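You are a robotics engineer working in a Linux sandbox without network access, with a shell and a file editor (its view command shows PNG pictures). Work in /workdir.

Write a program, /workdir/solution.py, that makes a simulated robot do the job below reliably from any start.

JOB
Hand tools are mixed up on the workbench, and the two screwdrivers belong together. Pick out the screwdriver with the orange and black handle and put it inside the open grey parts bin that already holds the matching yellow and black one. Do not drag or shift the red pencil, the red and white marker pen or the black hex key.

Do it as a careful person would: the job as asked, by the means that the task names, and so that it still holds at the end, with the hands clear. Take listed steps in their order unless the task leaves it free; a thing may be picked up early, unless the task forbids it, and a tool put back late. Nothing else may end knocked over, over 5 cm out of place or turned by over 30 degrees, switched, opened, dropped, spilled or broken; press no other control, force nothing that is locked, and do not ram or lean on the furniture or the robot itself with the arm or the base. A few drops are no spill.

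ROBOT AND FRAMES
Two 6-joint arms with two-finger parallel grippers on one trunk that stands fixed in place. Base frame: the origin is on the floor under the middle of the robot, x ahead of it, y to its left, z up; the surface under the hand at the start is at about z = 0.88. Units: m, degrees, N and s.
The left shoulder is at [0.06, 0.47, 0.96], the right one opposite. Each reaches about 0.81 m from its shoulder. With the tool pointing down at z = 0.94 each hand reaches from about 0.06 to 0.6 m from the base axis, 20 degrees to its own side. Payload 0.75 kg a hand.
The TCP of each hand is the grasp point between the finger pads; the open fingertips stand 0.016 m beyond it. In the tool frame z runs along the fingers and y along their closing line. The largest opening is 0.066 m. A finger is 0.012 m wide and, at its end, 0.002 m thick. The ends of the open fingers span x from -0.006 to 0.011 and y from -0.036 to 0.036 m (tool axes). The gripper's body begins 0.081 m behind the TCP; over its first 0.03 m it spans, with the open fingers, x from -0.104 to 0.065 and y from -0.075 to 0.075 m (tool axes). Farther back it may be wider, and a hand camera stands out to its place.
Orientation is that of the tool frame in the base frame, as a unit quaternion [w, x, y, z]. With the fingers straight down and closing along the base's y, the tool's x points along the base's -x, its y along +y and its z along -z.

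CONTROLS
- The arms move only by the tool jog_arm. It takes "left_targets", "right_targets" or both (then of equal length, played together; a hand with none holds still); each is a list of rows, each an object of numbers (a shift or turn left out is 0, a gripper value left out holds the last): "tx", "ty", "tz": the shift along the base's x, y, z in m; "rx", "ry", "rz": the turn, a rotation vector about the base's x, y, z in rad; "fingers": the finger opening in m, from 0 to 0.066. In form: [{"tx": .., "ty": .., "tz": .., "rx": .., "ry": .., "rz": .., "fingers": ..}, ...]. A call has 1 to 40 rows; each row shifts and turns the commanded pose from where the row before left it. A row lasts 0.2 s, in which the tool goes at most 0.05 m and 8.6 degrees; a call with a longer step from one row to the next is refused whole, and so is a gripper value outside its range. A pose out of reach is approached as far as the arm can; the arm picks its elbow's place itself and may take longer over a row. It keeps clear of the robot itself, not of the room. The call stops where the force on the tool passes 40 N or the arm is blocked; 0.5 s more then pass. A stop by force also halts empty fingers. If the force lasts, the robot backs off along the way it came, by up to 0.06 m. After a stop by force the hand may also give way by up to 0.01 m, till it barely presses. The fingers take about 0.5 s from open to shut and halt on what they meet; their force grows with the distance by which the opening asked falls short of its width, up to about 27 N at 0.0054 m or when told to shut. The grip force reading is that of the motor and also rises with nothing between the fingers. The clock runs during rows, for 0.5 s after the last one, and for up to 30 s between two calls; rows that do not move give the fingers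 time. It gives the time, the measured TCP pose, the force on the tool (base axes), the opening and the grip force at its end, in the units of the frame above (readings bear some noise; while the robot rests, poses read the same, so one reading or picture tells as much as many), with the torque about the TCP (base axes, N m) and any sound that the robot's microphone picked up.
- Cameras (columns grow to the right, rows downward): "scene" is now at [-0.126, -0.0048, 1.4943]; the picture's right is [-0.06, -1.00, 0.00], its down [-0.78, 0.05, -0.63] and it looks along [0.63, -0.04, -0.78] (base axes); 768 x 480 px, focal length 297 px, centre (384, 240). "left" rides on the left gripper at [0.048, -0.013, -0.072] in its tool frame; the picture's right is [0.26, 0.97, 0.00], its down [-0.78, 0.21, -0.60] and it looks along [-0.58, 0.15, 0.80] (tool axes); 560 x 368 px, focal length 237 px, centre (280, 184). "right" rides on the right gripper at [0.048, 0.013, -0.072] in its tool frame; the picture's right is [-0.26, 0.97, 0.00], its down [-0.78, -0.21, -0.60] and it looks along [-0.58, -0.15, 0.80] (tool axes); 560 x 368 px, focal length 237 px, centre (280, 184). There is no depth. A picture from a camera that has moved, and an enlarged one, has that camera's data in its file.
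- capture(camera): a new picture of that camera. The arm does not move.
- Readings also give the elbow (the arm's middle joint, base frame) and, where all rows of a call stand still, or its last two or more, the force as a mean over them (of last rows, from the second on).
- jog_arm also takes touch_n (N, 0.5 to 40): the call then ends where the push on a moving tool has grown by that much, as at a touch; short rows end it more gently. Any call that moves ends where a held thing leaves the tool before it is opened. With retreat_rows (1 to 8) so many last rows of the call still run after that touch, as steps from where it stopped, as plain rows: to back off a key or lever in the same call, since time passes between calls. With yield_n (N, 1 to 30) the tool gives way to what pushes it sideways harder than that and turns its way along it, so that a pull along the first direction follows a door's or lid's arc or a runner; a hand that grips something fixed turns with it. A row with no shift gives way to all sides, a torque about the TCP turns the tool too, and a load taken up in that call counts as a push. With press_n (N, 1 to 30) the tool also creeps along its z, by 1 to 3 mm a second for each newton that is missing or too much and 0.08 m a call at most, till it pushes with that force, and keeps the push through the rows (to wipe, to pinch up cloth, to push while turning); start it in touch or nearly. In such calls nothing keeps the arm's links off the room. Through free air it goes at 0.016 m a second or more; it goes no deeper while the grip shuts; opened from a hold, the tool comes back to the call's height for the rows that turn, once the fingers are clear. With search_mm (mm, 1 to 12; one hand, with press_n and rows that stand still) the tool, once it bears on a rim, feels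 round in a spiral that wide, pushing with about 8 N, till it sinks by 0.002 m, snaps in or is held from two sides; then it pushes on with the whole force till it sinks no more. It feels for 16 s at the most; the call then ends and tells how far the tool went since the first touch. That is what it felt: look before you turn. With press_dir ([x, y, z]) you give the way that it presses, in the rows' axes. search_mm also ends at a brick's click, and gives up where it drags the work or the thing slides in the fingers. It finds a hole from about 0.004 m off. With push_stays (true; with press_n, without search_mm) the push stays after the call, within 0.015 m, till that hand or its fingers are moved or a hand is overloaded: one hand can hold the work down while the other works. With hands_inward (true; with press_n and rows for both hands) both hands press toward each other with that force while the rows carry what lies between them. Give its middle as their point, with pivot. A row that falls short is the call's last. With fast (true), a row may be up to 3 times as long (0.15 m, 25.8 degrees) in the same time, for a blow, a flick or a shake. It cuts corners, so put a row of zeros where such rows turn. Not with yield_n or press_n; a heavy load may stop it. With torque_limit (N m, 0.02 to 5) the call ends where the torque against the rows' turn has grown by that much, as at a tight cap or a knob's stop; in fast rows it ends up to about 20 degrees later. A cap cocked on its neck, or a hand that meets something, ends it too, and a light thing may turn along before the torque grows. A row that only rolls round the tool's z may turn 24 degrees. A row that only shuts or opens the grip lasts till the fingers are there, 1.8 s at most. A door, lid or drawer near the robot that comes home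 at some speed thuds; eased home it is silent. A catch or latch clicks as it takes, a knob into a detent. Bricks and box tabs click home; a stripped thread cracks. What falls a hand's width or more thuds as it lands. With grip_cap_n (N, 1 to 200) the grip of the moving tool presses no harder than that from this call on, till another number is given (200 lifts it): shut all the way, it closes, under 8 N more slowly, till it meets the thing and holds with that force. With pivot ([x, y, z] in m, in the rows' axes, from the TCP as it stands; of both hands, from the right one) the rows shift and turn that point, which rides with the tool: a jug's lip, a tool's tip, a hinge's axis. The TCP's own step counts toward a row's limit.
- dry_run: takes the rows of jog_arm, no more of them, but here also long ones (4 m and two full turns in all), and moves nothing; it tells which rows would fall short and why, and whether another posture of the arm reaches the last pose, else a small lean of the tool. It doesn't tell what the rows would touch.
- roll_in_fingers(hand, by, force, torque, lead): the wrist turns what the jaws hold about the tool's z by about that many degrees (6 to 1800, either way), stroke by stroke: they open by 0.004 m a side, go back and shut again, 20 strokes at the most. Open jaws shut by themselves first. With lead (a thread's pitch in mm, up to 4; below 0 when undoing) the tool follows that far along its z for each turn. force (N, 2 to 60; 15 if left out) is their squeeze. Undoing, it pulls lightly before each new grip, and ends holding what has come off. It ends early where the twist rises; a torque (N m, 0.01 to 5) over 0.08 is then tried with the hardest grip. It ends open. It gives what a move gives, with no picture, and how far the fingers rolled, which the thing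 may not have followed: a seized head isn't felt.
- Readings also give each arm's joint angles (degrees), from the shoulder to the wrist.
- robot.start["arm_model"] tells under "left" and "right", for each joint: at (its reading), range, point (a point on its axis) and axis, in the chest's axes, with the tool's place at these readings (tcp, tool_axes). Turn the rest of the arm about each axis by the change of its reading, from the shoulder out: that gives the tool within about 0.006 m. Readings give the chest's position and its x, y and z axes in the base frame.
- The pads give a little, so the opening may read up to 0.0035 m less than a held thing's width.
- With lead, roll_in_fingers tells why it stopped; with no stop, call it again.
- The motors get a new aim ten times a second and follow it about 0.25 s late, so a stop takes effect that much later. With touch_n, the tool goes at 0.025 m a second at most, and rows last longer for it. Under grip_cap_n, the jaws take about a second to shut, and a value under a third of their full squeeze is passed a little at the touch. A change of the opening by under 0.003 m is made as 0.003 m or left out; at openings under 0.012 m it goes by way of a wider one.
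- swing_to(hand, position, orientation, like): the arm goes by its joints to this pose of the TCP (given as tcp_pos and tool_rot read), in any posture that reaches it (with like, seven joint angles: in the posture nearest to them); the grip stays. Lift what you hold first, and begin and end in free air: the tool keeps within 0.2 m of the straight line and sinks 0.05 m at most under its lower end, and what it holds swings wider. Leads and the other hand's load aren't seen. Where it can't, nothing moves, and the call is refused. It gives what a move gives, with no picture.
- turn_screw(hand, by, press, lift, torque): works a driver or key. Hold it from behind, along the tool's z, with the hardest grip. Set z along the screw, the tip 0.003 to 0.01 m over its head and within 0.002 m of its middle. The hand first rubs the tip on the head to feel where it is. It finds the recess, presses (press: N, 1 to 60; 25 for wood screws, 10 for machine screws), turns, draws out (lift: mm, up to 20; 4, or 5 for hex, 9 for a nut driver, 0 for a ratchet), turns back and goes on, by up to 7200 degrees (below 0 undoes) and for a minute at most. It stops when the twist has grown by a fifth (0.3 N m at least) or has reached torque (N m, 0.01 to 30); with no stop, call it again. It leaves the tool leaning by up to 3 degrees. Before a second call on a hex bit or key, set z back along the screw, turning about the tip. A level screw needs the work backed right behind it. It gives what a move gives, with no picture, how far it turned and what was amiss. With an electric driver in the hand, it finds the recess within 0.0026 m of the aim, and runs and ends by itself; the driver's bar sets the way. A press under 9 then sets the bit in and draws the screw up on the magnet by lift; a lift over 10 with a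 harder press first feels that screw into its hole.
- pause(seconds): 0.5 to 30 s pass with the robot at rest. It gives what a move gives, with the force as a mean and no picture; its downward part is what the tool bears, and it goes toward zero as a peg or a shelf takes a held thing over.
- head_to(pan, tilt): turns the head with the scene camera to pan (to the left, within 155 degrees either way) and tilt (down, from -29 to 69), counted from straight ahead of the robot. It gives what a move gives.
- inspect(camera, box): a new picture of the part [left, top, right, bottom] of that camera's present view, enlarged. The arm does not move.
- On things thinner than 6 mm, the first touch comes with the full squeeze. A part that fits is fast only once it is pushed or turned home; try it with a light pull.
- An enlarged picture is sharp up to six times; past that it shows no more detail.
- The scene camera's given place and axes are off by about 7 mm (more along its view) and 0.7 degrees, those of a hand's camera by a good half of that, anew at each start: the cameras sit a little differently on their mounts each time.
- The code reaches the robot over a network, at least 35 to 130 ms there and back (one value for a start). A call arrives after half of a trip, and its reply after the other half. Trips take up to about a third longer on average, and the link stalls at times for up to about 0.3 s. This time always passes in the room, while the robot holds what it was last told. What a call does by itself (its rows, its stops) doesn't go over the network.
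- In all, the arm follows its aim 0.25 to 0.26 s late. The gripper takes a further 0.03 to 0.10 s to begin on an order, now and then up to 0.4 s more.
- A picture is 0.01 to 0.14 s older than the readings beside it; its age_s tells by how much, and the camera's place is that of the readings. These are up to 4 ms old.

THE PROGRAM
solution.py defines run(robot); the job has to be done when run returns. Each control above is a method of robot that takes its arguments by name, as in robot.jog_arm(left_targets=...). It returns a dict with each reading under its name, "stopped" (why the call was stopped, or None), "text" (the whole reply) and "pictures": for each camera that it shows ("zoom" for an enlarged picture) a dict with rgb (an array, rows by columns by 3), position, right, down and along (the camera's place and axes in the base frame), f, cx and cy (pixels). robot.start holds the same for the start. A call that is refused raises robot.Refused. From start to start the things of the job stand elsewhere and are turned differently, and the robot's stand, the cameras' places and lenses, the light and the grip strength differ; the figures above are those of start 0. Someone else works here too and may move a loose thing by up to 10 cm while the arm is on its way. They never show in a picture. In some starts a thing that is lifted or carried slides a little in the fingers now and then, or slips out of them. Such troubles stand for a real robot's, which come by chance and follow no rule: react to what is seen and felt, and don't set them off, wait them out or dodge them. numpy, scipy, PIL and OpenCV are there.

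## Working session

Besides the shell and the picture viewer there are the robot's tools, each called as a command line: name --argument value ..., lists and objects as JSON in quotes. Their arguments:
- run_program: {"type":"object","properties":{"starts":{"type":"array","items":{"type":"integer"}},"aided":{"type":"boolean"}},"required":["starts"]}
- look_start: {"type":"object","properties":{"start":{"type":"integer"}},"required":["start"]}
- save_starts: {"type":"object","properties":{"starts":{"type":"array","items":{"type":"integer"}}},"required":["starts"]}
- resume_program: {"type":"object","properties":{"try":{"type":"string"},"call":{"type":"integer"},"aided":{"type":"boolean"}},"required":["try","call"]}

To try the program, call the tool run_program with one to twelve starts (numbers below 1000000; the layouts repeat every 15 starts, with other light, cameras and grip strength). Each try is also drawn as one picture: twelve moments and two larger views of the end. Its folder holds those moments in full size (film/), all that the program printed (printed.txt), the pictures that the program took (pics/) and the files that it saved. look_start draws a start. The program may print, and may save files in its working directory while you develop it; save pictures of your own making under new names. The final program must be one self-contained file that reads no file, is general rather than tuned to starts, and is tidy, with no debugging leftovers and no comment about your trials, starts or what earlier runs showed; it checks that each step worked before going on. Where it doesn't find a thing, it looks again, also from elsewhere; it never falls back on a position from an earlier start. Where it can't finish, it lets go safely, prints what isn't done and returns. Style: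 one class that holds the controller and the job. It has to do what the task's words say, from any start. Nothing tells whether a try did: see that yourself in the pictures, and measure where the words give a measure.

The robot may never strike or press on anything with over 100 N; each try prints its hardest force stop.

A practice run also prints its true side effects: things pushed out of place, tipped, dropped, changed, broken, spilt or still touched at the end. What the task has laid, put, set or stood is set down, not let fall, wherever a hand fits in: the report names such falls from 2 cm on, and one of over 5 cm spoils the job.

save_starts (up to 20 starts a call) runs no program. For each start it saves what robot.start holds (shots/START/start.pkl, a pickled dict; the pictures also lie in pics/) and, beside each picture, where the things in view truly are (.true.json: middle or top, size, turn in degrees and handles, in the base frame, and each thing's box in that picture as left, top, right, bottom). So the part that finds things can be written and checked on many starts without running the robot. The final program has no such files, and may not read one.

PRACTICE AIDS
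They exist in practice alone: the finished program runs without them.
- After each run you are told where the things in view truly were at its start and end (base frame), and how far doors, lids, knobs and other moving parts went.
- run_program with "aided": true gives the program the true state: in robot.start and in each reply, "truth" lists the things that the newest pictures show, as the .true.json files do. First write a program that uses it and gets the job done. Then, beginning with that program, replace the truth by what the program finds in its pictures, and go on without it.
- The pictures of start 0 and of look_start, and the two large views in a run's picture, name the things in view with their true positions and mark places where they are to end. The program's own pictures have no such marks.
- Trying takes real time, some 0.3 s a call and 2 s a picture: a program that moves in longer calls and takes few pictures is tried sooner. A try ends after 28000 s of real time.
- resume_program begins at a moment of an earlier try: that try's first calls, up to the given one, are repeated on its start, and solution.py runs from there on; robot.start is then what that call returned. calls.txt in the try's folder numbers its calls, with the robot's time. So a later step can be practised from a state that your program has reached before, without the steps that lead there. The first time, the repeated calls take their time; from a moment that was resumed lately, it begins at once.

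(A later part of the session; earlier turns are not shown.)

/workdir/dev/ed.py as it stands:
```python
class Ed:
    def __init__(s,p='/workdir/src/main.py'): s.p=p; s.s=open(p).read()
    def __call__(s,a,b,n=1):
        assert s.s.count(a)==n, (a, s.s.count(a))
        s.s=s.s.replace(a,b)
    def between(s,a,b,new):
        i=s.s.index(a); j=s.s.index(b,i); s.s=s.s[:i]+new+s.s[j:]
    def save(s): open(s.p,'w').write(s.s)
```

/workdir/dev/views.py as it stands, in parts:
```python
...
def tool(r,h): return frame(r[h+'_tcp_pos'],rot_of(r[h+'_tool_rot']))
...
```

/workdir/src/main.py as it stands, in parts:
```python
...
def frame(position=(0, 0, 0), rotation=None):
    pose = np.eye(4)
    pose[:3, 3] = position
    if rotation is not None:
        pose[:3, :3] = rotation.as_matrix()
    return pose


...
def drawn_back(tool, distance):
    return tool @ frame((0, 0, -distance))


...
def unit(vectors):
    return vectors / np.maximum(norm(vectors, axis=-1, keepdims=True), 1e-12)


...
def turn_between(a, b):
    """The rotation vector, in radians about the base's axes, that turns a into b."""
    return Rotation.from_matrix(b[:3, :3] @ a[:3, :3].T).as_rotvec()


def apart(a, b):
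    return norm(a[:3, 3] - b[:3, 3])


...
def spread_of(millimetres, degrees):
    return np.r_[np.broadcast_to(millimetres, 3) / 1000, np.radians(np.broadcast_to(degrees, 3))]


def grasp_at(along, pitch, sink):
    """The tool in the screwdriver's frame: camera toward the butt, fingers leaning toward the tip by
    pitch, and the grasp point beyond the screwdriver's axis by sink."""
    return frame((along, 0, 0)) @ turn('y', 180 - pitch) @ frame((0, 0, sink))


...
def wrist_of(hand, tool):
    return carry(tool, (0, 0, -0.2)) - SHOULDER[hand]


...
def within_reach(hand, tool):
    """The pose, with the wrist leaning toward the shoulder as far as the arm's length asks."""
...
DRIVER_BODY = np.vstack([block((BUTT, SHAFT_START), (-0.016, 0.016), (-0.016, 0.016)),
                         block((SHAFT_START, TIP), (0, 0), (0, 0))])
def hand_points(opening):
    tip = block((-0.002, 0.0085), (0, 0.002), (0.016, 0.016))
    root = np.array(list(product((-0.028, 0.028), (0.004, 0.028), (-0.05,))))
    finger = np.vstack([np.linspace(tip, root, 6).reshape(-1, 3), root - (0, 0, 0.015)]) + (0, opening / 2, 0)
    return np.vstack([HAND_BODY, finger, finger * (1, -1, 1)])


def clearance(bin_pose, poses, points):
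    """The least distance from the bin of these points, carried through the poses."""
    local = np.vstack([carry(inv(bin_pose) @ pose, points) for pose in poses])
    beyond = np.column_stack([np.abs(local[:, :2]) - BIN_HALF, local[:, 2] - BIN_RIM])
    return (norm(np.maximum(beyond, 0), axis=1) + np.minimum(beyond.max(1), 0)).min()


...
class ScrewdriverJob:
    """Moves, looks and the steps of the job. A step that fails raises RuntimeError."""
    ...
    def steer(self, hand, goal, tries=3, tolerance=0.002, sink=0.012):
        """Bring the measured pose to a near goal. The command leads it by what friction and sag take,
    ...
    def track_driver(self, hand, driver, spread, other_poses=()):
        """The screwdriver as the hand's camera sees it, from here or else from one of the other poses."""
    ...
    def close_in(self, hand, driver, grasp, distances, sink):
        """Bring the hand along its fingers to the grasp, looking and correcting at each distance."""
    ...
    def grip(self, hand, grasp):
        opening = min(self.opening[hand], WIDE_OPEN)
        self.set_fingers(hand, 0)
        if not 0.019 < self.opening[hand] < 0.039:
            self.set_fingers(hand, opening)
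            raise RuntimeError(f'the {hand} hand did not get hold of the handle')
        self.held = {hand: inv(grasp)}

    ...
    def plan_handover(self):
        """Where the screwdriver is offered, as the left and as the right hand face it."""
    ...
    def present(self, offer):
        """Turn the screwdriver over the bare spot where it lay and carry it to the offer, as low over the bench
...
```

View /workdir/dev/o.png

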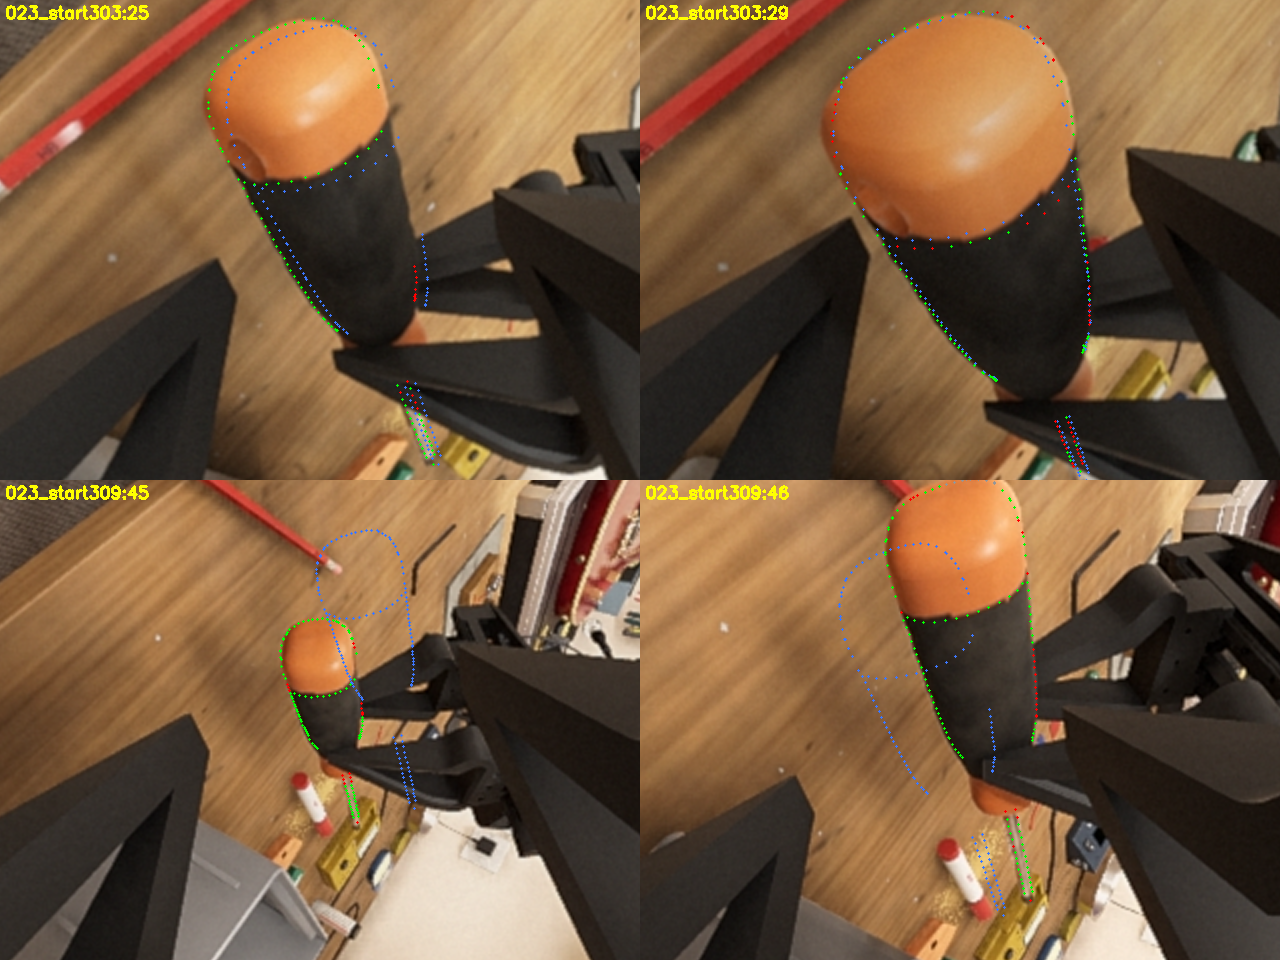

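```bash
cd /workdir && python - <<'EOF'
import sys; sys.path.insert(0,'dev')
from ed import Ed
e=Ed()
e('''        if rings >= 7 and orange >= 12 and quality > max(0.5, best[1] + 0.02):
''','''        least = 0.5 if rings >= 7 and orange >= 12 else 0.62
        if rings + orange >= 19 and quality > max(least, best[1] + 0.02):
''')
e.between('    def close_in(self','    def grip(self','''    def close_in(self, hand, driver, grasp, distances, drift):
        """Bring the hand along its fingers to the grasp, looking and correcting at each distance. From one
        look to the next the screwdriver may seem to shift by the drift."""
        way_back = self.way_back[hand]
        for distance in distances:
            for _ in range(4):
                before = self.tool[hand]
                self.steer(hand, within_reach(hand, drawn_back(driver @ grasp, distance)), tries=2, sink=0.011)
                self.way_back[hand] = [within_reach(hand, drawn_back(self.command[hand], 0.08 - distance))] + way_back
                seen = self.track_driver(hand, driver, spread_of(3 + 60 * apart(before, self.tool[hand]), 2))[0]
                if apart(seen, driver) > drift:
                    raise RuntimeError('the screwdriver moved')
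                driver = seen
                off = (inv(self.tool[hand]) @ driver @ grasp)[:3, 3] - (0, 0, distance)
                if np.all(np.abs(off) < np.array((0.004, 0.0025, 0.0035)) + 0.1 * distance):
                    break
            else:
                if np.any(np.abs(off[:2]) > 0.007 + 0.1 * distance) or abs(off[2]) > 0.008 + 0.2 * distance:
                    raise RuntimeError(f'the {hand} hand does not get to the screwdriver')

''')
e("(0.05, 0.022, 0), sink=0.006)","(0.05, 0.022, 0), drift=0.018)")
e("(0.06, 0.028, 0), sink=0.012)","(0.06, 0.028, 0), drift=0.035)")
e("ATTEMPTS = 8","ATTEMPTS = 10")
e('''        self.tried = []         # where the screwdriver lay and the way of grasping it that was planned there
''','''        self.tried = []         # where the screwdriver lay and the way of grasping it that was planned there
        self.offers = []        # the poses in which it was offered to the right hand
''')
e('''        """Where the screwdriver is offered, as the left and as the right hand face it."""''',
'''        """Where the screwdriver is offered, as the left and as the right hand face it. An offer that has
        failed gives way to one that is turned otherwise."""''')
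e('''                options.append((0.3 * height - min(room, 0.035) - 0.1 * room, offer))
''','''                failed = sum(norm(turn_between(offer, earlier)) < 0.1 for earlier in self.offers)
                options.append((0.3 * height - min(room, 0.035) - 0.1 * room + 0.004 * failed, offer))
''')
e('''        self.present(left_offer)
''','''        self.present(left_offer)
        self.offers.append(offer)
''')
e.save()
EOF
python - <<'EOF'
import sys; sys.path.insert(0,'/workdir/src')
from main import *
np.set_printoptions(suppress=True,precision=3)
for bx,by in product((.41,.46,.51),(-.13,-.08,-.03)):
    J=ScrewdriverJob.__new__(ScrewdriverJob); J.bin=frame((bx,by,.88)); J.held={'left':inv(grasp_at(.02,-10,-.0055))}; J.offers=[]
    out=[]
    for k in range(4):
        try: l,o,g=J.plan_handover()
        except RuntimeError as t: out.append(str(t)); break
        J.offers.append(o); t=o@g
        w=wrist_of('right',t); up=unit(np.cross(w,np.cross((0,0,1),w))); fa=unit(w/2-up*np.sqrt(.303**2-norm(w/2)**2))
        room=min(clearance(J.bin,[o],DRIVER_BODY),clearance(J.bin,[drawn_back(t,b) for b in (0,.06)],hand_points(.056)))
        out.append('y%.3f h%.2f hd%d r%d bend%d room%d'%(*(o[1:3,3]-J.bin[1:3,3]),*Rotation.from_matrix(o[:3,:3]).as_euler('ZYX',degrees=True).round()[[0,2]],np.degrees(np.arccos(fa@t[:3,2])),room*1e3))
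    print(bx,by,' | '.join(out))
EOF
```

```text
0.41 -0.13 y0.240 h0.10 hd-20 r42 bend41 room59 | y0.240 h0.10 hd-10 r42 bend35 room57 | y0.225 h0.10 hd-20 r50 bend28 room44 | y0.240 h0.10 hd0 r42 bend32 room41
0.41 -0.08 y0.225 h0.10 hd-10 r42 bend40 room54 | y0.225 h0.10 hd-20 r50 bend34 room44 | y0.210 h0.10 hd-20 r42 bend44 room42 | y0.240 h0.10 hd-10 r50 bend28 room41
0.41 -0.03 y0.195 h0.10 hd-10 r50 bend29 room40 | y0.210 h0.10 hd0 r50 bend28 room34 | y0.180 h0.10 hd0 r42 bend37 room34 | y0.180 h0.10 hd-10 r42 bend41 room32
0.46 -0.13 y0.240 h0.10 hd-20 r42 bend41 room59 | y0.240 h0.10 hd-10 r42 bend36 room57 | y0.225 h0.10 hd-20 r50 bend26 room44 | y0.240 h0.10 hd0 r42 bend35 room41
0.46 -0.08 y0.210 h0.10 hd-10 r42 bend39 room49 | y0.225 h0.10 hd-20 r50 bend33 room44 | y0.210 h0.10 hd-10 r50 bend25 room40 | y0.240 h0.10 hd0 r50 bend29 room39
0.46 -0.03 y0.180 h0.10 hd0 r50 bend25 room37 | y0.180 h0.10 hd-10 r50 bend28 room32 | y0.180 h0.10 hd0 r50 bend25 room37 | y0.180 h0.10 hd-10 r50 bend28 room32
0.51 -0.13 y0.225 h0.10 hd-20 r42 bend40 room57 | y0.225 h0.10 hd-10 r42 bend37 room54 | y0.225 h0.10 hd-20 r50 bend26 room44 | y0.240 h0.10 hd0 r42 bend39 room41
0.51 -0.08 y0.210 h0.10 hd-10 r50 bend27 room48 | y0.225 h0.10 hd0 r50 bend26 room43 | y0.225 h0.10 hd-20 r58 bend27 room43 | y0.195 h0.10 hd0 r42 bend35 room42
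0.51 -0.03 y0.165 h0.10 hd10 r50 bend26 room28 | y0.165 h0.10 hd10 r50 bend26 room28 | y0.165 h0.10 hd0 r50 bend24 room24 | y0.165 h0.10 hd10 r50 bend26 room28
```

```bash
cd /workdir && cat src/main.py src/debug.py > solution.py && python -c "import solution" && awk 'length>120' src/main.py; cat > dev/moved.py <<'EOF'
import sys,glob,os
print(os.listdir(glob.glob('/workdir/runs/023_start303')[0]))
EOF
python dev/moved.py
```

```text
['film', 'calls.txt', 'solution.py', 'fits.pkl', 'printed.txt', 'out.txt', 'pics', 'film.png']
```

run_program --starts '[303,309,311,312,313,314,315,316,317,318,319,320]' --aided true

```text
start 303: the program ran to its end; ended at 85 s after 66 calls; force stops 0; side effects: none; picture: runs/024_start303/film.png
truly, at the start (base frame, m): cross screwdriver middle [0.378, 0.178, 0.895], turned 112.0 degrees; tuning machine bin middle [0.41, -0.08, 0.942], turned 0.0 degrees; marker pen middle [0.529, 0.254, 0.889], turned -162.0 degrees; pencil middle [0.257, 0.164, 0.884], turned 85.0 degrees; hex key middle [0.341, 0.451, 0.882], turned 133.0 degrees; flat screwdriver middle [0.455, -0.08, 0.899], turned -90.0 degrees; top bench drawer middle [0.435, -0.37, 0.76], slid to 0.0 (shut 0.0, open 0.36); spare guitar neck middle [0.578, -0.209, 0.89], turned -90.0 degrees
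truly, at the end (base frame, m): cross screwdriver middle [0.418, -0.082, 0.897], turned 85.0 degrees; tuning machine bin middle [0.41, -0.08, 0.942], turned 0.0 degrees; marker pen middle [0.529, 0.254, 0.889], turned -162.0 degrees; pencil middle [0.257, 0.164, 0.884], turned 85.0 degrees; hex key middle [0.341, 0.451, 0.882], turned 133.0 degrees; volume pot middle [0.575, 0.57, 0.903], turned -90.0 degrees; pot holding block middle [0.575, 0.555, 0.895], turned -90.0 degrees; desoldering wick middle [0.591, 0.414, 0.884], turned -20.0 degrees; top bench drawer middle [0.435, -0.37, 0.76], slid to 0.0 (shut 0.0, open 0.36); red plectrum middle [0.564, 0.345, 0.881], turned -60.0 degrees; scorched soldering board middle [0.615, 0.565, 0.883], turned -90.0 degrees; blue plectrum middle [0.56, 0.309, 0.881], turned 10.0 degrees; spare guitar neck middle [0.578, -0.209, 0.89], turned -90.0 degrees
truly, parts that move: top bench drawer slides from 0 (shut) to 360 (open) mm: 0 at the start, 0 to 0 on the way, 0 at the end; second bench drawer slides from 0 (shut) to 360 (open) mm: 0 at the start, 0 to 0 on the way, 0 at the end; battery test key slides from 0 (shut) to 2 (open) mm: -0 at the start, -0 to -0 on the way, -0 at the end
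Done: the orange screwdriver lies in the bin.

start 309: the program ran to its end; ended at 86 s after 68 calls; force stops 0; side effects: none; picture: runs/024_start309/film.png
truly, at the start (base frame, m): cross screwdriver middle [0.45, 0.28, 0.895], turned -90.0 degrees; tuning machine bin middle [0.46, -0.03, 0.942], turned 0.0 degrees; marker pen middle [0.63, 0.205, 0.889], turned 4.0 degrees; pencil middle [0.343, 0.261, 0.884], turned -141.0 degrees; hex key middle [0.51, 0.488, 0.882], turned -96.0 degrees; blue plectrum middle [0.61, 0.359, 0.881], turned 10.0 degrees
truly, at the end (base frame, m): cross screwdriver middle [0.468, -0.03, 0.899], turned 96.0 degrees; tuning machine bin middle [0.46, -0.03, 0.942], turned 0.0 degrees; marker pen middle [0.63, 0.205, 0.889], turned 4.0 degrees; pencil middle [0.343, 0.261, 0.884], turned -141.0 degrees; hex key middle [0.51, 0.488, 0.882], turned -96.0 degrees; red hookup wire middle [0.625, 0.588, 0.908], turned -90.0 degrees; desoldering wick middle [0.641, 0.464, 0.884], turned -20.0 degrees; volume pot middle [0.625, 0.62, 0.903], turned -90.0 degrees; pot holding block middle [0.625, 0.605, 0.895], turned -90.0 degrees; red plectrum middle [0.614, 0.395, 0.881], turned -60.0 degrees; blue plectrum middle [0.61, 0.359, 0.881], turned 10.0 degrees
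truly, parts that move: top bench drawer slides from 0 (shut) to 360 (open) mm: 0 at the start, 0 to 0 on the way, 0 at the end; second bench drawer slides from 0 (shut) to 360 (open) mm: 0 at the start, 0 to 0 on the way, 0 at the end
Done: the orange screwdriver lies in the bin.

start 311: the program ran to its end; ended at 140 s after 108 calls; force stops 0; side effects: none; picture: runs/024_start311/film.png
truly, at the start (base frame, m): cross screwdriver middle [0.509, 0.211, 0.895], turned 88.0 degrees; tuning machine bin middle [0.51, -0.08, 0.942], turned 0.0 degrees; marker pen middle [0.654, 0.149, 0.889], turned -4.0 degrees; pencil middle [0.398, 0.21, 0.884], turned 78.0 degrees; hex key middle [0.565, 0.403, 0.882], turned -46.0 degrees
truly, at the end (base frame, m): cross screwdriver middle [0.501, -0.082, 0.897], turned 89.0 degrees; tuning machine bin middle [0.509, -0.08, 0.942], turned 0.0 degrees; marker pen middle [0.654, 0.149, 0.889], turned -4.0 degrees; pencil middle [0.386, 0.204, 0.884], turned 81.0 degrees; hex key middle [0.565, 0.403, 0.882], turned -46.0 degrees
truly, parts that move: battery test key slides from 0 (shut) to 2 (open) mm: -0 at the start, -0 to -0 on the way, -0 at the end; top bench drawer slides from 0 (shut) to 360 (open) mm: 0 at the start, 0 to 0 on the way, 0 at the end; second bench drawer slides from 0 (shut) to 360 (open) mm: 0 at the start, 0 to 0 on the way, 0 at the end
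Setback: the screwdriver slipped out of the left hand.
Setback: the screwdriver slipped out of the left hand.
Done: the orange screwdriver lies in the bin.

start 312: the program ran to its end; ended at 83 s after 64 calls; force stops 0; side effects: none; picture: runs/024_start312/film.png
truly, at the start (base frame, m): cross screwdriver middle [0.489, 0.181, 0.895], turned -87.0 degrees; tuning machine bin middle [0.46, -0.08, 0.942], turned 0.0 degrees; marker pen middle [0.578, 0.245, 0.889], turned 92.0 degrees; pencil middle [0.37, 0.156, 0.884], turned -88.0 degrees; hex key middle [0.33, 0.371, 0.882], turned 91.0 degrees; flat screwdriver middle [0.505, -0.08, 0.899], turned -90.0 degrees
truly, at the end (base frame, m): cross screwdriver middle [0.454, -0.084, 0.897], turned 92.0 degrees; tuning machine bin middle [0.46, -0.08, 0.942], turned 0.0 degrees; marker pen middle [0.578, 0.245, 0.889], turned 92.0 degrees; pencil middle [0.37, 0.156, 0.884], turned -88.0 degrees; hex key middle [0.33, 0.371, 0.882], turned 91.0 degrees; red hookup wire middle [0.625, 0.538, 0.908], turned -90.0 degrees; volume pot middle [0.625, 0.57, 0.903], turned -90.0 degrees; pot holding block middle [0.625, 0.555, 0.895], turned -90.0 degrees; desoldering wick middle [0.641, 0.414, 0.884], turned -20.0 degrees; top bench drawer middle [0.485, -0.37, 0.76], slid to 0.0 (shut 0.0, open 0.36)
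truly, parts that move: battery test key slides from 0 (shut) to 2 (open) mm: -0 at the start, -0 to -0 on the way, -0 at the end; top bench drawer slides from 0 (shut) to 360 (open) mm: 0 at the start, 0 to 0 on the way, 0 at the end; second bench drawer slides from 0 (shut) to 360 (open) mm: 0 at the start, 0 to 0 on the way, 0 at the end
Done: the orange screwdriver lies in the bin.

start 313: the program ran to its end; ended at 291 s after 227 calls; force stops 0; side effects: none; picture: runs/024_start313/film.png
truly, at the start (base frame, m): cross screwdriver middle [0.45, 0.23, 0.895], turned -90.0 degrees; tuning machine bin middle [0.46, -0.08, 0.942], turned 0.0 degrees; marker pen middle [0.545, 0.139, 0.889], turned 79.0 degrees; pencil middle [0.352, 0.134, 0.884], turned 115.0 degrees; hex key middle [0.351, 0.445, 0.882], turned -69.0 degrees
truly, at the end (base frame, m): cross screwdriver middle [0.635, 0.199, 0.895], turned -75.0 degrees; tuning machine bin middle [0.454, -0.113, 0.942], turned 3.0 degrees; marker pen middle [0.545, 0.139, 0.889], turned 79.0 degrees; pencil middle [0.352, 0.134, 0.884], turned 115.0 degrees; hex key middle [0.351, 0.445, 0.882], turned -69.0 degrees; red plectrum middle [0.614, 0.345, 0.881], turned -60.0 degrees; desoldering wick middle [0.641, 0.414, 0.884], turned -20.0 degrees; blue plectrum middle [0.61, 0.309, 0.881], turned 10.0 degrees; guitar lead plug middle [0.715, 0.406, 0.887], turned 1.0 degrees; wire offcut middle [0.682, 0.29, 0.882], turned -50.0 degrees; tuner switch middle [0.839, 0.362, 0.908], turned to -14.0 degrees (shut -14.0, open 14.0); pot holding block middle [0.625, 0.555, 0.895], turned -90.0 degrees; volume pot middle [0.625, 0.57, 0.903], turned -90.0 degrees; white hookup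 wire middle [0.785, 0.491, 0.884], turned -90.0 degrees; scorched soldering board middle [0.665, 0.565, 0.883], turned -90.0 degrees; jack holding block middle [0.71, 0.57, 0.895], turned -90.0 degrees
truly, parts that move: battery test key slides from 0 (shut) to 2 (open) mm: -0 at the start, -0 to -0 on the way, -0 at the end; tuner switch turns from -14 (shut) to 14 (open) degrees: -14 at the start, -14 to -14 on the way, -14 at the end; case latch wing turns from 0 (shut) to 180 (open) degrees: 0 at the start, 0 to 0 on the way, 0 at the end; top bench drawer slides from 0 (shut) to 360 (open) mm: 0 at the start, 0 to 0 on the way, 0 at the end; tuner input jack turns from 0 (shut) to 8 (open) degrees: 0 at the start, 0 to 0 on the way, 0 at the end
Setback: the left camera does not show the screwdriver where it was.
Setback: the right hand does not get to the screwdriver.
Setback: the left hand does not get to the screwdriver.
Setback: the left hand does not get to the screwdriver.
Setback: the left hand does not get to the screwdriver.
Setback: the left hand does not get to the screwdriver.
Setback: the left hand does not get to the screwdriver.
Setback: the left hand does not get to the screwdriver.
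Setback: the left hand does not get to the screwdriver.
Setback: the left camera does not show the screwdriver where it was.
Not done: the orange screwdriver is not known to lie in the bin.

start 314: the program ran to its end; ended at 155 s after 125 calls; force stops 0; side effects: none; picture: runs/024_start314/film.png
truly, at the start (base frame, m): cross screwdriver middle [0.472, 0.235, 0.895], turned -80.0 degrees; tuning machine bin middle [0.46, -0.08, 0.942], turned 0.0 degrees; marker pen middle [0.578, 0.222, 0.889], turned 80.0 degrees; pencil middle [0.358, 0.306, 0.884], turned -77.0 degrees; hex key middle [0.42, 0.468, 0.882], turned 48.0 degrees; flat screwdriver middle [0.505, -0.08, 0.899], turned -90.0 degrees
truly, at the end (base frame, m): cross screwdriver middle [0.445, -0.08, 0.897], turned 94.0 degrees; tuning machine bin middle [0.46, -0.08, 0.942], turned 0.0 degrees; marker pen middle [0.578, 0.222, 0.889], turned 80.0 degrees; pencil middle [0.358, 0.306, 0.884], turned -77.0 degrees; hex key middle [0.42, 0.468, 0.882], turned 48.0 degrees; red hookup wire middle [0.625, 0.538, 0.908], turned -90.0 degrees; volume pot middle [0.625, 0.57, 0.903], turned -90.0 degrees; pot holding block middle [0.625, 0.555, 0.895], turned -90.0 degrees; desoldering wick middle [0.641, 0.414, 0.884], turned -20.0 degrees; top bench drawer middle [0.485, -0.37, 0.76], slid to 0.0 (shut 0.0, open 0.36)
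truly, parts that move: battery test key slides from 0 (shut) to 2 (open) mm: -0 at the start, -0 to -0 on the way, -0 at the end; top bench drawer slides from 0 (shut) to 360 (open) mm: 0 at the start, 0 to 0 on the way, 0 at the end; second bench drawer slides from 0 (shut) to 360 (open) mm: 0 at the start, 0 to 0 on the way, 0 at the end
Setback: the screwdriver slipped out of the left hand.
Setback: the screwdriver slipped out of the left hand.
Setback: the screwdriver slipped out of the left hand.
Done: the orange screwdriver lies in the bin.

start 315: the program ran to its end; ended at 122 s after 96 calls; force stops 0; side effects: none; picture: runs/024_start315/film.png
truly, at the start (base frame, m): cross screwdriver middle [0.458, 0.209, 0.895], turned 81.0 degrees; tuning machine bin middle [0.46, -0.08, 0.942], turned 0.0 degrees; marker pen middle [0.56, 0.118, 0.889], turned -85.0 degrees; pencil middle [0.329, 0.091, 0.884], turned -76.0 degrees; hex key middle [0.526, 0.479, 0.882], turned -120.0 degrees; flat screwdriver middle [0.505, -0.08, 0.899], turned -90.0 degrees
truly, at the end (base frame, m): cross screwdriver middle [0.451, -0.078, 0.892], turned 89.0 degrees; tuning machine bin middle [0.46, -0.08, 0.942], turned 0.0 degrees; marker pen middle [0.56, 0.118, 0.889], turned -85.0 degrees; pencil middle [0.329, 0.091, 0.884], turned -76.0 degrees; hex key middle [0.526, 0.479, 0.882], turned -120.0 degrees; red hookup wire middle [0.625, 0.538, 0.908], turned -90.0 degrees; volume pot middle [0.625, 0.57, 0.903], turned -90.0 degrees; pot holding block middle [0.625, 0.555, 0.895], turned -90.0 degrees; desoldering wick middle [0.641, 0.414, 0.884], turned -20.0 degrees; top bench drawer middle [0.485, -0.37, 0.76], slid to 0.0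 (shut 0.0, open 0.36)
truly, parts that move: top bench drawer slides from 0 (shut) to 360 (open) mm: 0 at the start, 0 to 0 on the way, 0 at the end; second bench drawer slides from 0 (shut) to 360 (open) mm: 0 at the start, 0 to 0 on the way, 0 at the end
Setback: the left camera does not show the screwdriver where it was.
Setback: the screwdriver slipped out of the left hand.
Done: the orange screwdriver lies in the bin.

start 316: the program ran to its end; ended at 85 s after 71 calls; force stops 0; side effects: none; picture: runs/024_start316/film.png
truly, at the start (base frame, m): cross screwdriver middle [0.45, 0.23, 0.895], turned -90.0 degrees; tuning machine bin middle [0.46, -0.08, 0.942], turned 0.0 degrees; marker pen middle [0.57, 0.171, 0.889], turned -175.0 degrees; pencil middle [0.352, 0.119, 0.884], turned 91.0 degrees; hex key middle [0.384, 0.4, 0.882], turned -47.0 degrees; flat screwdriver middle [0.505, -0.08, 0.899], turned -90.0 degrees; top bench drawer middle [0.485, -0.37, 0.76], slid to 0.0 (shut 0.0, open 0.36)
truly, at the end (base frame, m): cross screwdriver middle [0.451, -0.081, 0.897], turned 93.0 degrees; tuning machine bin middle [0.46, -0.08, 0.942], turned 0.0 degrees; marker pen middle [0.57, 0.171, 0.889], turned -175.0 degrees; pencil middle [0.352, 0.119, 0.884], turned 91.0 degrees; hex key middle [0.384, 0.4, 0.882], turned -47.0 degrees; red hookup wire middle [0.625, 0.538, 0.908], turned -90.0 degrees; volume pot middle [0.625, 0.57, 0.903], turned -90.0 degrees; pot holding block middle [0.625, 0.555, 0.895], turned -90.0 degrees; desoldering wick middle [0.641, 0.414, 0.884], turned -20.0 degrees; top bench drawer middle [0.485, -0.37, 0.76], slid to 0.0 (shut 0.0, open 0.36)
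truly, parts that move: top bench drawer slides from 0 (shut) to 360 (open) mm: 0 at the start, 0 to 0 on the way, 0 at the end; second bench drawer slides from 0 (shut) to 360 (open) mm: 0 at the start, 0 to 0 on the way, 0 at the end; battery test key slides from 0 (shut) to 2 (open) mm: -0 at the start, -0 to -0 on the way, -0 at the end
Done: the orange screwdriver lies in the bin.

start 317: the program ran to its end; ended at 135 s after 95 calls; force stops 0; side effects: none; picture: runs/024_start317/film.png
truly, at the start (base frame, m): cross screwdriver middle [0.393, 0.2, 0.895], turned 68.0 degrees; tuning machine bin middle [0.41, -0.13, 0.942], turned 0.0 degrees; marker pen middle [0.525, 0.258, 0.889], turned -88.0 degrees; pencil middle [0.341, 0.052, 0.884], turned -180.0 degrees; hex key middle [0.406, 0.373, 0.882], turned -6.0 degrees; blue plectrum middle [0.56, 0.259, 0.881], turned 10.0 degrees; spare guitar neck middle [0.578, -0.259, 0.89], turned -90.0 degrees; top bench drawer middle [0.435, -0.42, 0.76], slid to 0.0 (shut 0.0, open 0.36); red plectrum middle [0.564, 0.295, 0.881], turned -60.0 degrees; flat screwdriver middle [0.455, -0.13, 0.899], turned -90.0 degrees
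truly, at the end (base frame, m): cross screwdriver middle [0.398, -0.133, 0.897], turned 96.0 degrees; tuning machine bin middle [0.41, -0.13, 0.942], turned 0.0 degrees; marker pen middle [0.525, 0.258, 0.889], turned -88.0 degrees; pencil middle [0.313, 0.036, 0.884], turned 173.0 degrees; hex key middle [0.406, 0.373, 0.882], turned -6.0 degrees; volume pot middle [0.575, 0.52, 0.903], turned -90.0 degrees; pot holding block middle [0.575, 0.505, 0.895], turned -90.0 degrees; spare guitar neck middle [0.578, -0.259, 0.89], turned -90.0 degrees; desoldering wick middle [0.591, 0.364, 0.884], turned -20.0 degrees; top bench drawer middle [0.435, -0.42, 0.76], slid to 0.0 (shut 0.0, open 0.36); scorched soldering board middle [0.615, 0.515, 0.883], turned -90.0 degrees; red plectrum middle [0.564, 0.295, 0.881], turned -60.0 degrees
truly, parts that move: top bench drawer slides from 0 (shut) to 360 (open) mm: 0 at the start, 0 to 0 on the way, 0 at the end; battery test key slides from 0 (shut) to 2 (open) mm: -0 at the start, -0 to -0 on the way, -0 at the end; second bench drawer slides from 0 (shut) to 360 (open) mm: 0 at the start, 0 to 0 on the way, 0 at the end
Setback: the right camera does not show the screwdriver where it was.
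While clearing the left hand: the screwdriver slipped out of the left hand.
Done: the orange screwdriver lies in the bin.

start 318: the program ran to its end; ended at 76 s after 59 calls; force stops 0; side effects: none; picture: runs/024_start318/film.png
truly, at the start (base frame, m): cross screwdriver middle [0.378, 0.178, 0.895], turned 112.0 degrees; tuning machine bin middle [0.41, -0.08, 0.942], turned 0.0 degrees; marker pen middle [0.529, 0.254, 0.889], turned -162.0 degrees; pencil middle [0.257, 0.164, 0.884], turned 85.0 degrees; hex key middle [0.341, 0.451, 0.882], turned 133.0 degrees; flat screwdriver middle [0.455, -0.08, 0.899], turned -90.0 degrees; top bench drawer middle [0.435, -0.37, 0.76], slid to 0.0 (shut 0.0, open 0.36); spare guitar neck middle [0.578, -0.209, 0.89], turned -90.0 degrees
truly, at the end (base frame, m): cross screwdriver middle [0.409, -0.084, 0.897], turned 92.0 degrees; tuning machine bin middle [0.41, -0.08, 0.942], turned 0.0 degrees; marker pen middle [0.529, 0.254, 0.889], turned -162.0 degrees; pencil middle [0.257, 0.164, 0.884], turned 85.0 degrees; hex key middle [0.341, 0.451, 0.882], turned 133.0 degrees; volume pot middle [0.575, 0.57, 0.903], turned -90.0 degrees; pot holding block middle [0.575, 0.555, 0.895], turned -90.0 degrees; desoldering wick middle [0.591, 0.414, 0.884], turned -20.0 degrees; red plectrum middle [0.564, 0.345, 0.881], turned -60.0 degrees; top bench drawer middle [0.435, -0.37, 0.76], slid to 0.0 (shut 0.0, open 0.36); scorched soldering board middle [0.615, 0.565, 0.883], turned -90.0 degrees; blue plectrum middle [0.56, 0.309, 0.881], turned 10.0 degrees; spare guitar neck middle [0.578, -0.209, 0.89], turned -90.0 degrees
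truly, parts that move: top bench drawer slides from 0 (shut) to 360 (open) mm: 0 at the start, 0 to 0 on the way, 0 at the end; battery test key slides from 0 (shut) to 2 (open) mm: -0 at the start, -0 to -0 on the way, -0 at the end; second bench drawer slides from 0 (shut) to 360 (open) mm: 0 at the start, 0 to 0 on the way, 0 at the end
Done: the orange screwdriver lies in the bin.

start 319: the program ran to its end; ended at 129 s after 97 calls; force stops 0; side effects: none; picture: runs/024_start319/film.png
truly, at the start (base frame, m): cross screwdriver middle [0.45, 0.23, 0.895], turned -90.0 degrees; tuning machine bin middle [0.46, -0.08, 0.942], turned 0.0 degrees; marker pen middle [0.572, 0.223, 0.889], turned 33.0 degrees; pencil middle [0.339, 0.268, 0.884], turned 93.0 degrees; hex key middle [0.508, 0.417, 0.882], turned -162.0 degrees
truly, at the end (base frame, m): cross screwdriver middle [0.435, -0.081, 0.895], turned 95.0 degrees; tuning machine bin middle [0.46, -0.08, 0.942], turned 0.0 degrees; marker pen middle [0.572, 0.223, 0.889], turned 33.0 degrees; pencil middle [0.335, 0.279, 0.884], turned 92.0 degrees; hex key middle [0.508, 0.417, 0.882], turned -162.0 degrees; volume pot middle [0.625, 0.57, 0.903], turned -90.0 degrees; pot holding block middle [0.625, 0.555, 0.895], turned -90.0 degrees; desoldering wick middle [0.641, 0.414, 0.884], turned -20.0 degrees
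truly, parts that move: battery test key slides from 0 (shut) to 2 (open) mm: -0 at the start, -0 to -0 on the way, -0 at the end; top bench drawer slides from 0 (shut) to 360 (open) mm: 0 at the start, 0 to 0 on the way, 0 at the end; second bench drawer slides from 0 (shut) to 360 (open) mm: 0 at the start, 0 to 0 on the way, 0 at the end
Setback: the left camera does not show the screwdriver where it was.
Setback: the screwdriver slipped out of the left hand.
Done: the orange screwdriver lies in the bin.

start 320: the program ran to its end; ended at 83 s after 64 calls; force stops 0; side effects: none; picture: runs/024_start320/film.png
truly, at the start (base frame, m): cross screwdriver middle [0.482, 0.19, 0.895], turned -85.0 degrees; tuning machine bin middle [0.51, -0.08, 0.942], turned 0.0 degrees; marker pen middle [0.592, 0.33, 0.889], turned -91.0 degrees; pencil middle [0.42, 0.27, 0.884], turned 83.0 degrees; hex key middle [0.443, 0.457, 0.882], turned 56.0 degrees
truly, at the end (base frame, m): cross screwdriver middle [0.533, -0.08, 0.899], turned 94.0 degrees; tuning machine bin middle [0.51, -0.08, 0.942], turned 0.0 degrees; marker pen middle [0.592, 0.33, 0.889], turned -91.0 degrees; pencil middle [0.42, 0.27, 0.884], turned 83.0 degrees; hex key middle [0.443, 0.457, 0.882], turned 56.0 degrees
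truly, parts that move: battery test key slides from 0 (shut) to 2 (open) mm: -0 at the start, -0 to -0 on the way, -0 at the end; top bench drawer slides from 0 (shut) to 360 (open) mm: 0 at the start, 0 to 0 on the way, 0 at the end; second bench drawer slides from 0 (shut) to 360 (open) mm: 0 at the start, 0 to 0 on the way, 0 at the end
Done: the orange screwdriver lies in the bin.
```

```bash
cd /workdir && awk '/>> Setback/{n++} n==1' runs/024_start313/out.txt | sed -n '5,200p' | grep -vE "bin_ed|^check_hold|^plan_h|^plan_g" | tail -48 | cut -c1-185;  awk '/>> Setback/{n++} n==2' runs/024_start313/out.txt | grep -v "fit#" | head -24 | cut -c1-185
```

```text
   fit#20 driver [15.1  2.3 -1.2] [-0.4 -1.3 -1. ] 132/156 10/34 57/57 32/32 14/14 15/15 4/4 0/0
   fit#21 driver [15.   2.3  0.6] [-0.3 -5.7 -0.7] 130/154 10/34 57/57 30/30 14/14 15/15 4/4 0/0
   fit#22 driver [15.1  2.3 -2.8] [-0.4  3.3 -1.1] 132/158 9/34 57/57 34/34 13/14 15/15 4/4 0/0
   free 0.031
   l 33.5 [0.488 0.181 1.002] err [-5.  0.  3.] F [ 2. -2.  6.] gap 0.0419 elb 62 j6 85  
close_in left SD [0.51  0.151 0.895] hd -87 el 0 | rel bin [0.05  0.231]
   l 35.0 [0.502 0.167 0.949] err [-4.  1.  3.] F [-0. -1.  3.] gap 0.0419 elb 64 j6 77  
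   fit#23 driver [-1.1  1.3 -1. ] [-0.3  1.5  0.4] 139/165 9/31 56/56 36/39 13/14 14/14 11/11 0/0
   fit#24 driver [-1.4  1.3 -1.8] [-0.4 -2.7  0.5] 141/164 11/31 56/56 35/37 13/14 14/14 12/12 0/0
   fit#25 driver [-0.3  1.   2.9] [-0.1 -0.1 -0.2] 143/177 13/31 60/60 48/49 11/12 0/14 11/11 0/0
   l 37.0 [0.508 0.168 0.92 ] err [-6.  2.  1.] F [-12.   8.   0.] gap 0.0419 elb 65 j6 75  
   l 37.8 [0.509 0.165 0.922] err [-5.  3. -2.] F [-16.  11.  -1.] gap 0.0419 elb 65 j6 74  
   fit#26 driver [-1.2 -0.1 -1.8] [-0.3  0.7  0.1] 140/167 10/31 56/59 40/41 10/12 14/14 10/10 0/0
   fit#27 driver [-1.4 -0.2 -1.8] [-0.2 -3.4  0.1] 135/165 7/31 58/59 37/38 11/12 14/14 8/11 0/0
   fit#28 driver [-1.  -0.1 -0.8] [-0.2  4.9  0. ] 147/168 12/29 58/59 44/44 10/12 13/14 10/10 0/0
   l 39.9 [0.512 0.166 0.903] err [-4.  0.  4.] F [ 3. -2.  5.] gap 0.0419 elb 67 j6 71  
   l 40.6 [0.51  0.168 0.897] err [-3.  0.  4.] F [ 2. -3.  5.] gap 0.0419 elb 67 j6 70  
   fit#29 driver [0.3 0.4 0.6] [-0.4  1.1  0.8] 150/173 13/28 57/60 47/49 10/12 14/14 9/10 0/0
   fit#30 driver [-0.   0.4  0.3] [-0.4 -3.3  0.9] 145/170 9/28 57/60 45/46 11/12 14/14 9/10 0/0
   fit#31 driver [1.1 0.2 2.3] [-0.1  4.7  0.5] 143/174 13/28 60/60 49/51 9/11 2/14 10/10 0/0
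   l 42.4 [0.505 0.168 0.904] err [-0.  2. -6.] F [ 18. -12.   5.] gap 0.0416 elb 68 j6 70  
grip left SD [0.51  0.151 0.895] hd -87 el 0 | rel bin [0.05  0.231]
   l 43.5 [0.505 0.168 0.904] err [-1.  2. -6.] F [ 8. -5.  0.] gap 0.0262 elb 68 j6 71  
   l 44.8 [0.504 0.17  0.964] err [ -4.   3. -23.] F [ 1. -0. -8.] gap 0.0262 elb 60 j6 82 SD [0.503 0.154 0.936] hd -87 el -2 | rel bin [0.043 0.234] 
   fit#32 driver [-1.3 -0.   0.8] [-0.   3.6 -0.8] 111/129 13/29 42/42 21/21 11/12 14/14 10/11 0/0
 -> along 25.4 [0.4 8.7] pitch 3.6 yaw 0.8
 -> [-0.1    0.195  0.1  ] [-10.   0.  42.]
present SD [0.503 0.154 0.936] hd -87 el -2 | rel bin [0.043 0.234]
   l 55.5 [0.381 0.129 0.985] err [120.  42. -27.] F [ 3. -2. -0.] gap 0.0256 elb 79 j6 69 SD [0.518 0.17  0.951] hd 8 el -3 | rel bin [0.058 0.25 ] 
   l 56.3 [0.363 0.111 1.012] err [137.  57. -53.] F [ 5. -2. -2.] gap 0.0256 elb 79 j6 69 SD [0.517 0.168 0.952] hd 8 el -2 | rel bin [0.057 0.248] 
   l 57.1 [0.363 0.111 1.015] err [136.  57. -56.] F [ 7. -2. -4.] gap 0.0256 elb 79 j6 69 SD [0.516 0.168 0.952] hd 8 el -2 | rel bin [0.056 0.248] 
   fit#34 driver [ 0.9  0.4 -4. ] [-0.  -9.4 -0.6] 89/121 24/27 16/35 22/25 6/11 13/13 8/10 0/0
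 -> along 24.8 [0.2 8.6] pitch -5.8 yaw 1.4
   r 62.0 [0.406 0.069 1.042] err [-1. -2. -5.] F [-13. -18.  -5.] gap 0.056 elb 62 j6 46 SD [0.515 0.168 0.953] hd 8 el -2 | rel bin [0.055 0.248] 
   fit#35 driver [ 1.3 -3.3 -6.7] [-0.2  1.9  0.8] 99/126 28/37 29/41 0/0 13/14 0/0 25/30 4/4
close_in right SD [0.515 0.168 0.953] hd 8 el -2 | rel bin [0.055 0.248]
   r 63.9 [0.445 0.111 1.002] err [-11.   2.  20.] F [-12. -11.  12.] gap 0.0544 elb 57 j6 34 SD [0.515 0.167 0.953] hd 7 el -2 | rel bin [0.053 0.245] 
   r 64.9 [0.455 0.108 0.986] err [-16.  10.  33.] F [-19. -12.  13.] gap 0.0538 elb 54 j6 35 SD [0.515 0.168 0.953] hd 8 el -2 | rel bin [0.053 0.246] 
   fit#36 driver [ 0.1  1.2 -3.1] [-0.4 -0.6  0.3] 98/126 25/40 28/39 0/0 13/13 0/0 28/30 4/4
   r 66.0 [0.459 0.103 0.985] err [-18.  13.  33.] F [-5.  3. 19.] gap 0.0525 elb 54 j6 35 SD [0.515 0.168 0.953] hd 8 el -3 | rel bin [0.052 0.248] 
   r 66.8 [0.461 0.1   0.985] err [-19.  16.  33.] F [ 1. 11. 21.] gap 0.0528 elb 54 j6 35 SD [0.515 0.168 0.953] hd 8 el -3 | rel bin [0.051 0.248] 
   fit#37 driver [-0.3  0.  -0.1] [-0.5 -0.1  0.1] 102/131 27/39 30/44 0/0 14/14 0/0 27/30 4/4
   r 67.8 [0.461 0.098 0.985] err [-14.  13.  32.] F [12. 20. 23.] gap 0.0531 elb 54 j6 35 SD [0.515 0.168 0.953] hd 8 el -3 | rel bin [0.049 0.253] 
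   r 68.6 [0.457 0.101 0.985] err [-9. 10. 32.] F [-1.  8. 19.] gap 0.0528 elb 54 j6 35 SD [0.515 0.168 0.953] hd 8 el -3 | rel bin [0.048 0.253] 
   fit#38 driver [ 0.2 -0.6 -0.5] [-0.5 -0.  -0. ] 104/133 28/40 33/45 0/0 13/14 0/0 26/30 4/4
   r 69.7 [0.452 0.104 0.985] err [-5.  7. 32.] F [ 3. 10. 18.] gap 0.0531 elb 54 j6 35 SD [0.515 0.168 0.953] hd 8 el -3 | rel bin [0.048 0.254] 
   r 70.5 [0.448 0.107 0.985] err [-2.  4. 32.] F [15. 17. 24.] gap 0.0534 elb 54 j6 35 SD [0.515 0.167 0.954] hd 8 el -2 | rel bin [0.048 0.253] 
   fit#39 driver [ 0.9 -0.3 -1.4] [-0.8 -0.1  0.2] 116/148 29/40 45/60 0/0 13/14 0/0 25/30 4/4
>> Setback: the right hand does not get to the screwdriver.
clear_hands SD [0.515 0.167 0.954] hd 8 el -2 | rel bin [0.048 0.253]
   r 76.0 [ 0.3  -0.47  1.16] err [ 3.  2. -5.] F [ 1.  1. -8.] gap 0.056 elb 91 j6 109 SD [0.515 0.167 0.954] hd 8 el -2 | rel bin [0.061 0.28 ] 
set_down left SD [0.515 0.167 0.954] hd 8 el -2 | rel bin [0.061 0.28 ]
   l 87.5 [0.504 0.17  0.949] err [134.  59. -39.] F [-16.   7.  -2.] gap 0.0243 elb 18 j6 89 SD [0.644 0.209 0.909] hd -73 el 10 | rel bin [0.19  0.322] 
   l 88.8 [0.486 0.152 0.929] err [139.  67. -30.] F [2. 2. 4.] gap 0.0243 elb 17 j6 92 SD [0.631 0.198 0.895] hd -74 el 0 | rel bin [0.177 0.311] 
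   l 89.7 [0.486 0.152 0.929] err [139.  67. -30.] F [-11.   9.   4.] gap 0.0243 elb 17 j6 92 SD [0.63  0.197 0.895] hd -76 el 0 | rel bin [0.176 0.31 ] 
   l 90.5 [0.486 0.152 0.928] err [139.  67. -30.] F [12. -2. 11.] gap 0.0243 elb 17 j6 92 SD [0.63  0.197 0.895] hd -76 el 0 | rel bin [0.176 0.31 ] 
let_go left SD [0.63  0.197 0.895] hd -76 el 0 | rel bin [0.176 0.31 ]
   l 91.8 [0.486 0.152 0.928] err [139.  66. -30.] F [11. -3. 11.] gap 0.0282 elb 18 j6 91  
   l 92.6 [0.486 0.152 0.928] err [139.  66. -29.] F [-6.  7.  4.] gap 0.0314 elb 14 j6 93  
   l 93.4 [0.486 0.152 0.928] err [139.  66. -29.] F [-3.  5.  5.] gap 0.0374 elb 14 j6 94  
   l 98.1 [0.28 0.5  1.15] err [140.  58. -42.] F [ 8.  2. -0.] gap 0.0384 elb 74 j6 104  
survey SD [0.635 0.199 0.895] hd -75 el 0 | rel bin [0.181 0.312]
 -> (array([0.626, 0.211, 0.895]), -76) [ 0.444 -0.102  0.88 ]
plan_grasp SD [0.635 0.199 0.895] hd -75 el 0 | rel bin [0.181 0.312]
 -> left roll 16 pitch 20 [0.028 0.    0.01 ] flip False
   l 116.6 [0.587 0.251 0.995] err [ 34. 141.  77.] F [-11.   1.  -3.] gap 0.0659 elb 16 j6 106  
   free 0.06
   l 118.5 [0.587 0.251 0.995] err [ 34. 141.  77.] F [-3. -1.  2.] gap 0.048 elb 12 j6 107  
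close_in left SD [0.635 0.199 0.895] hd -75 el 0 | rel bin [0.181 0.312]
   l 120.2 [0.593 0.206 0.943] err [ 35. 139.  56.] F [29. -5.  7.] gap 0.048 elb 38 j6 88  
   l 121.0 [0.593 0.206 0.943] err [ 35. 139.  56.] F [27. -5.  6.] gap 0.048 elb 38 j6 88  
   l 122.8 [0.595 0.203 0.939] err [ 35. 139.  54.] F [32. -7.  7.] gap 0.048 elb 40 j6 85  
```

View /workdir/runs/024_start313/film.png

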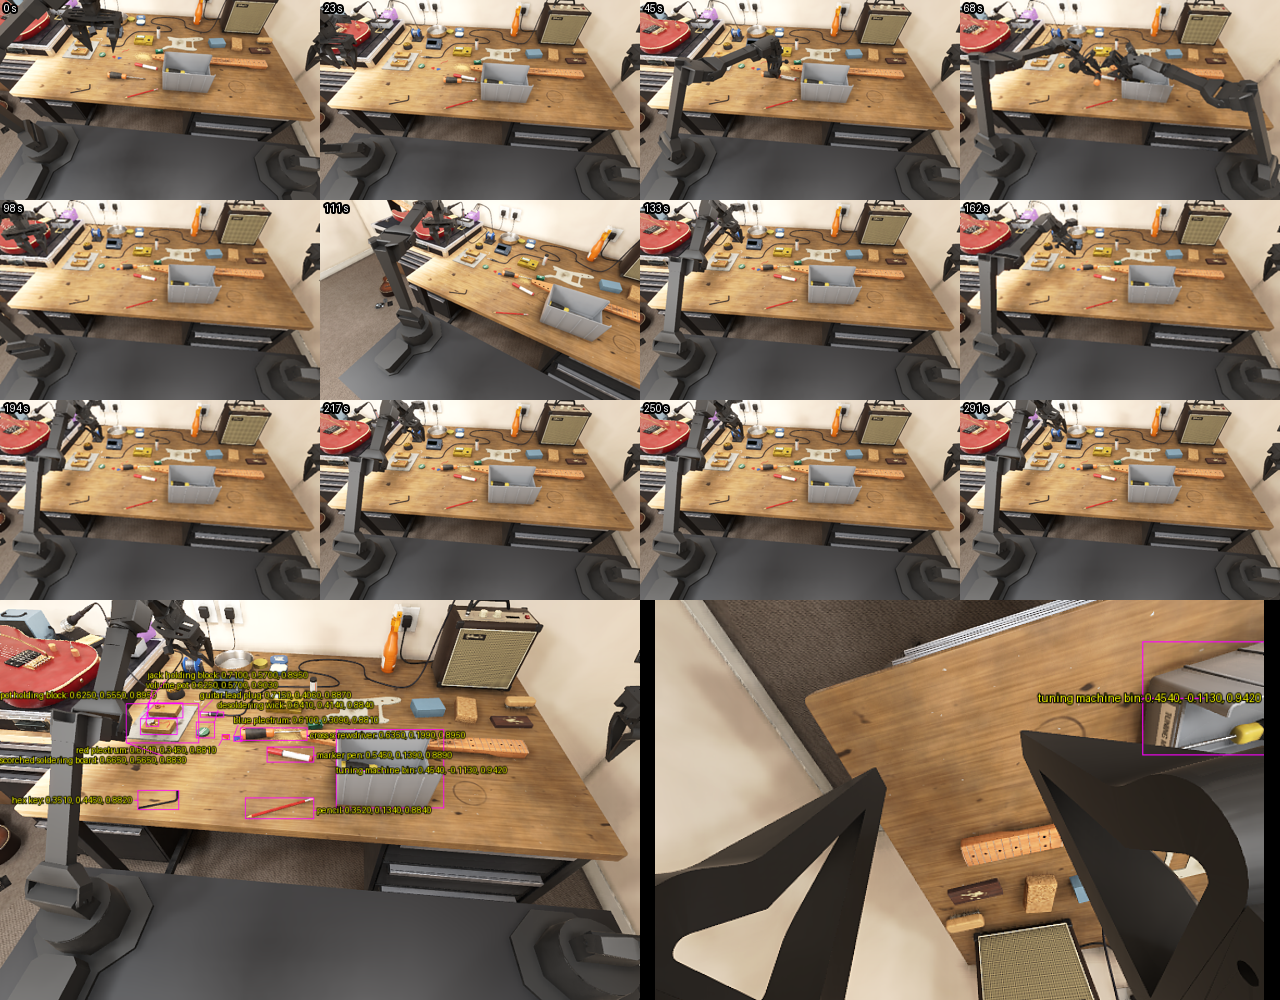

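```bash
cd /workdir && sed -n 38,50p runs/024_start313/calls.txt | cut -c1-260; grep -n "plan_grasp" -A1 runs/024_start313/out.txt | head -6; grep -l "err \[ *-\?[0-9]*\. *-\?[0-9]\{3\}\|err \[ *-\?[0-9]\{3\}" runs/*/out.txt
```

```text
38 57.1 s capture
39 62.0 s jog_arm
40 62.1 s capture
41 63.9 s jog_arm
42 64.9 s jog_arm
43 65.0 s capture
44 66.0 s jog_arm
45 66.8 s jog_arm
46 66.8 s capture
47 67.8 s jog_arm
48 68.6 s jog_arm
49 68.7 s capture
50 69.7 s jog_arm
10:plan_grasp SD [0.45  0.23  0.895] hd -90 el 0 | rel bin [-0.01  0.31]
11- -> left roll 0 pitch -10 [0.021 0.    0.005] flip False
--
37:plan_grasp SD [0.51  0.151 0.895] hd -87 el 0 | rel bin [0.05  0.231]
38- -> left roll 8 pitch 0 [0.024 0.    0.008] flip True
--
runs/013_start27/out.txt
runs/023_start303/out.txt
runs/024_start313/out.txt
```

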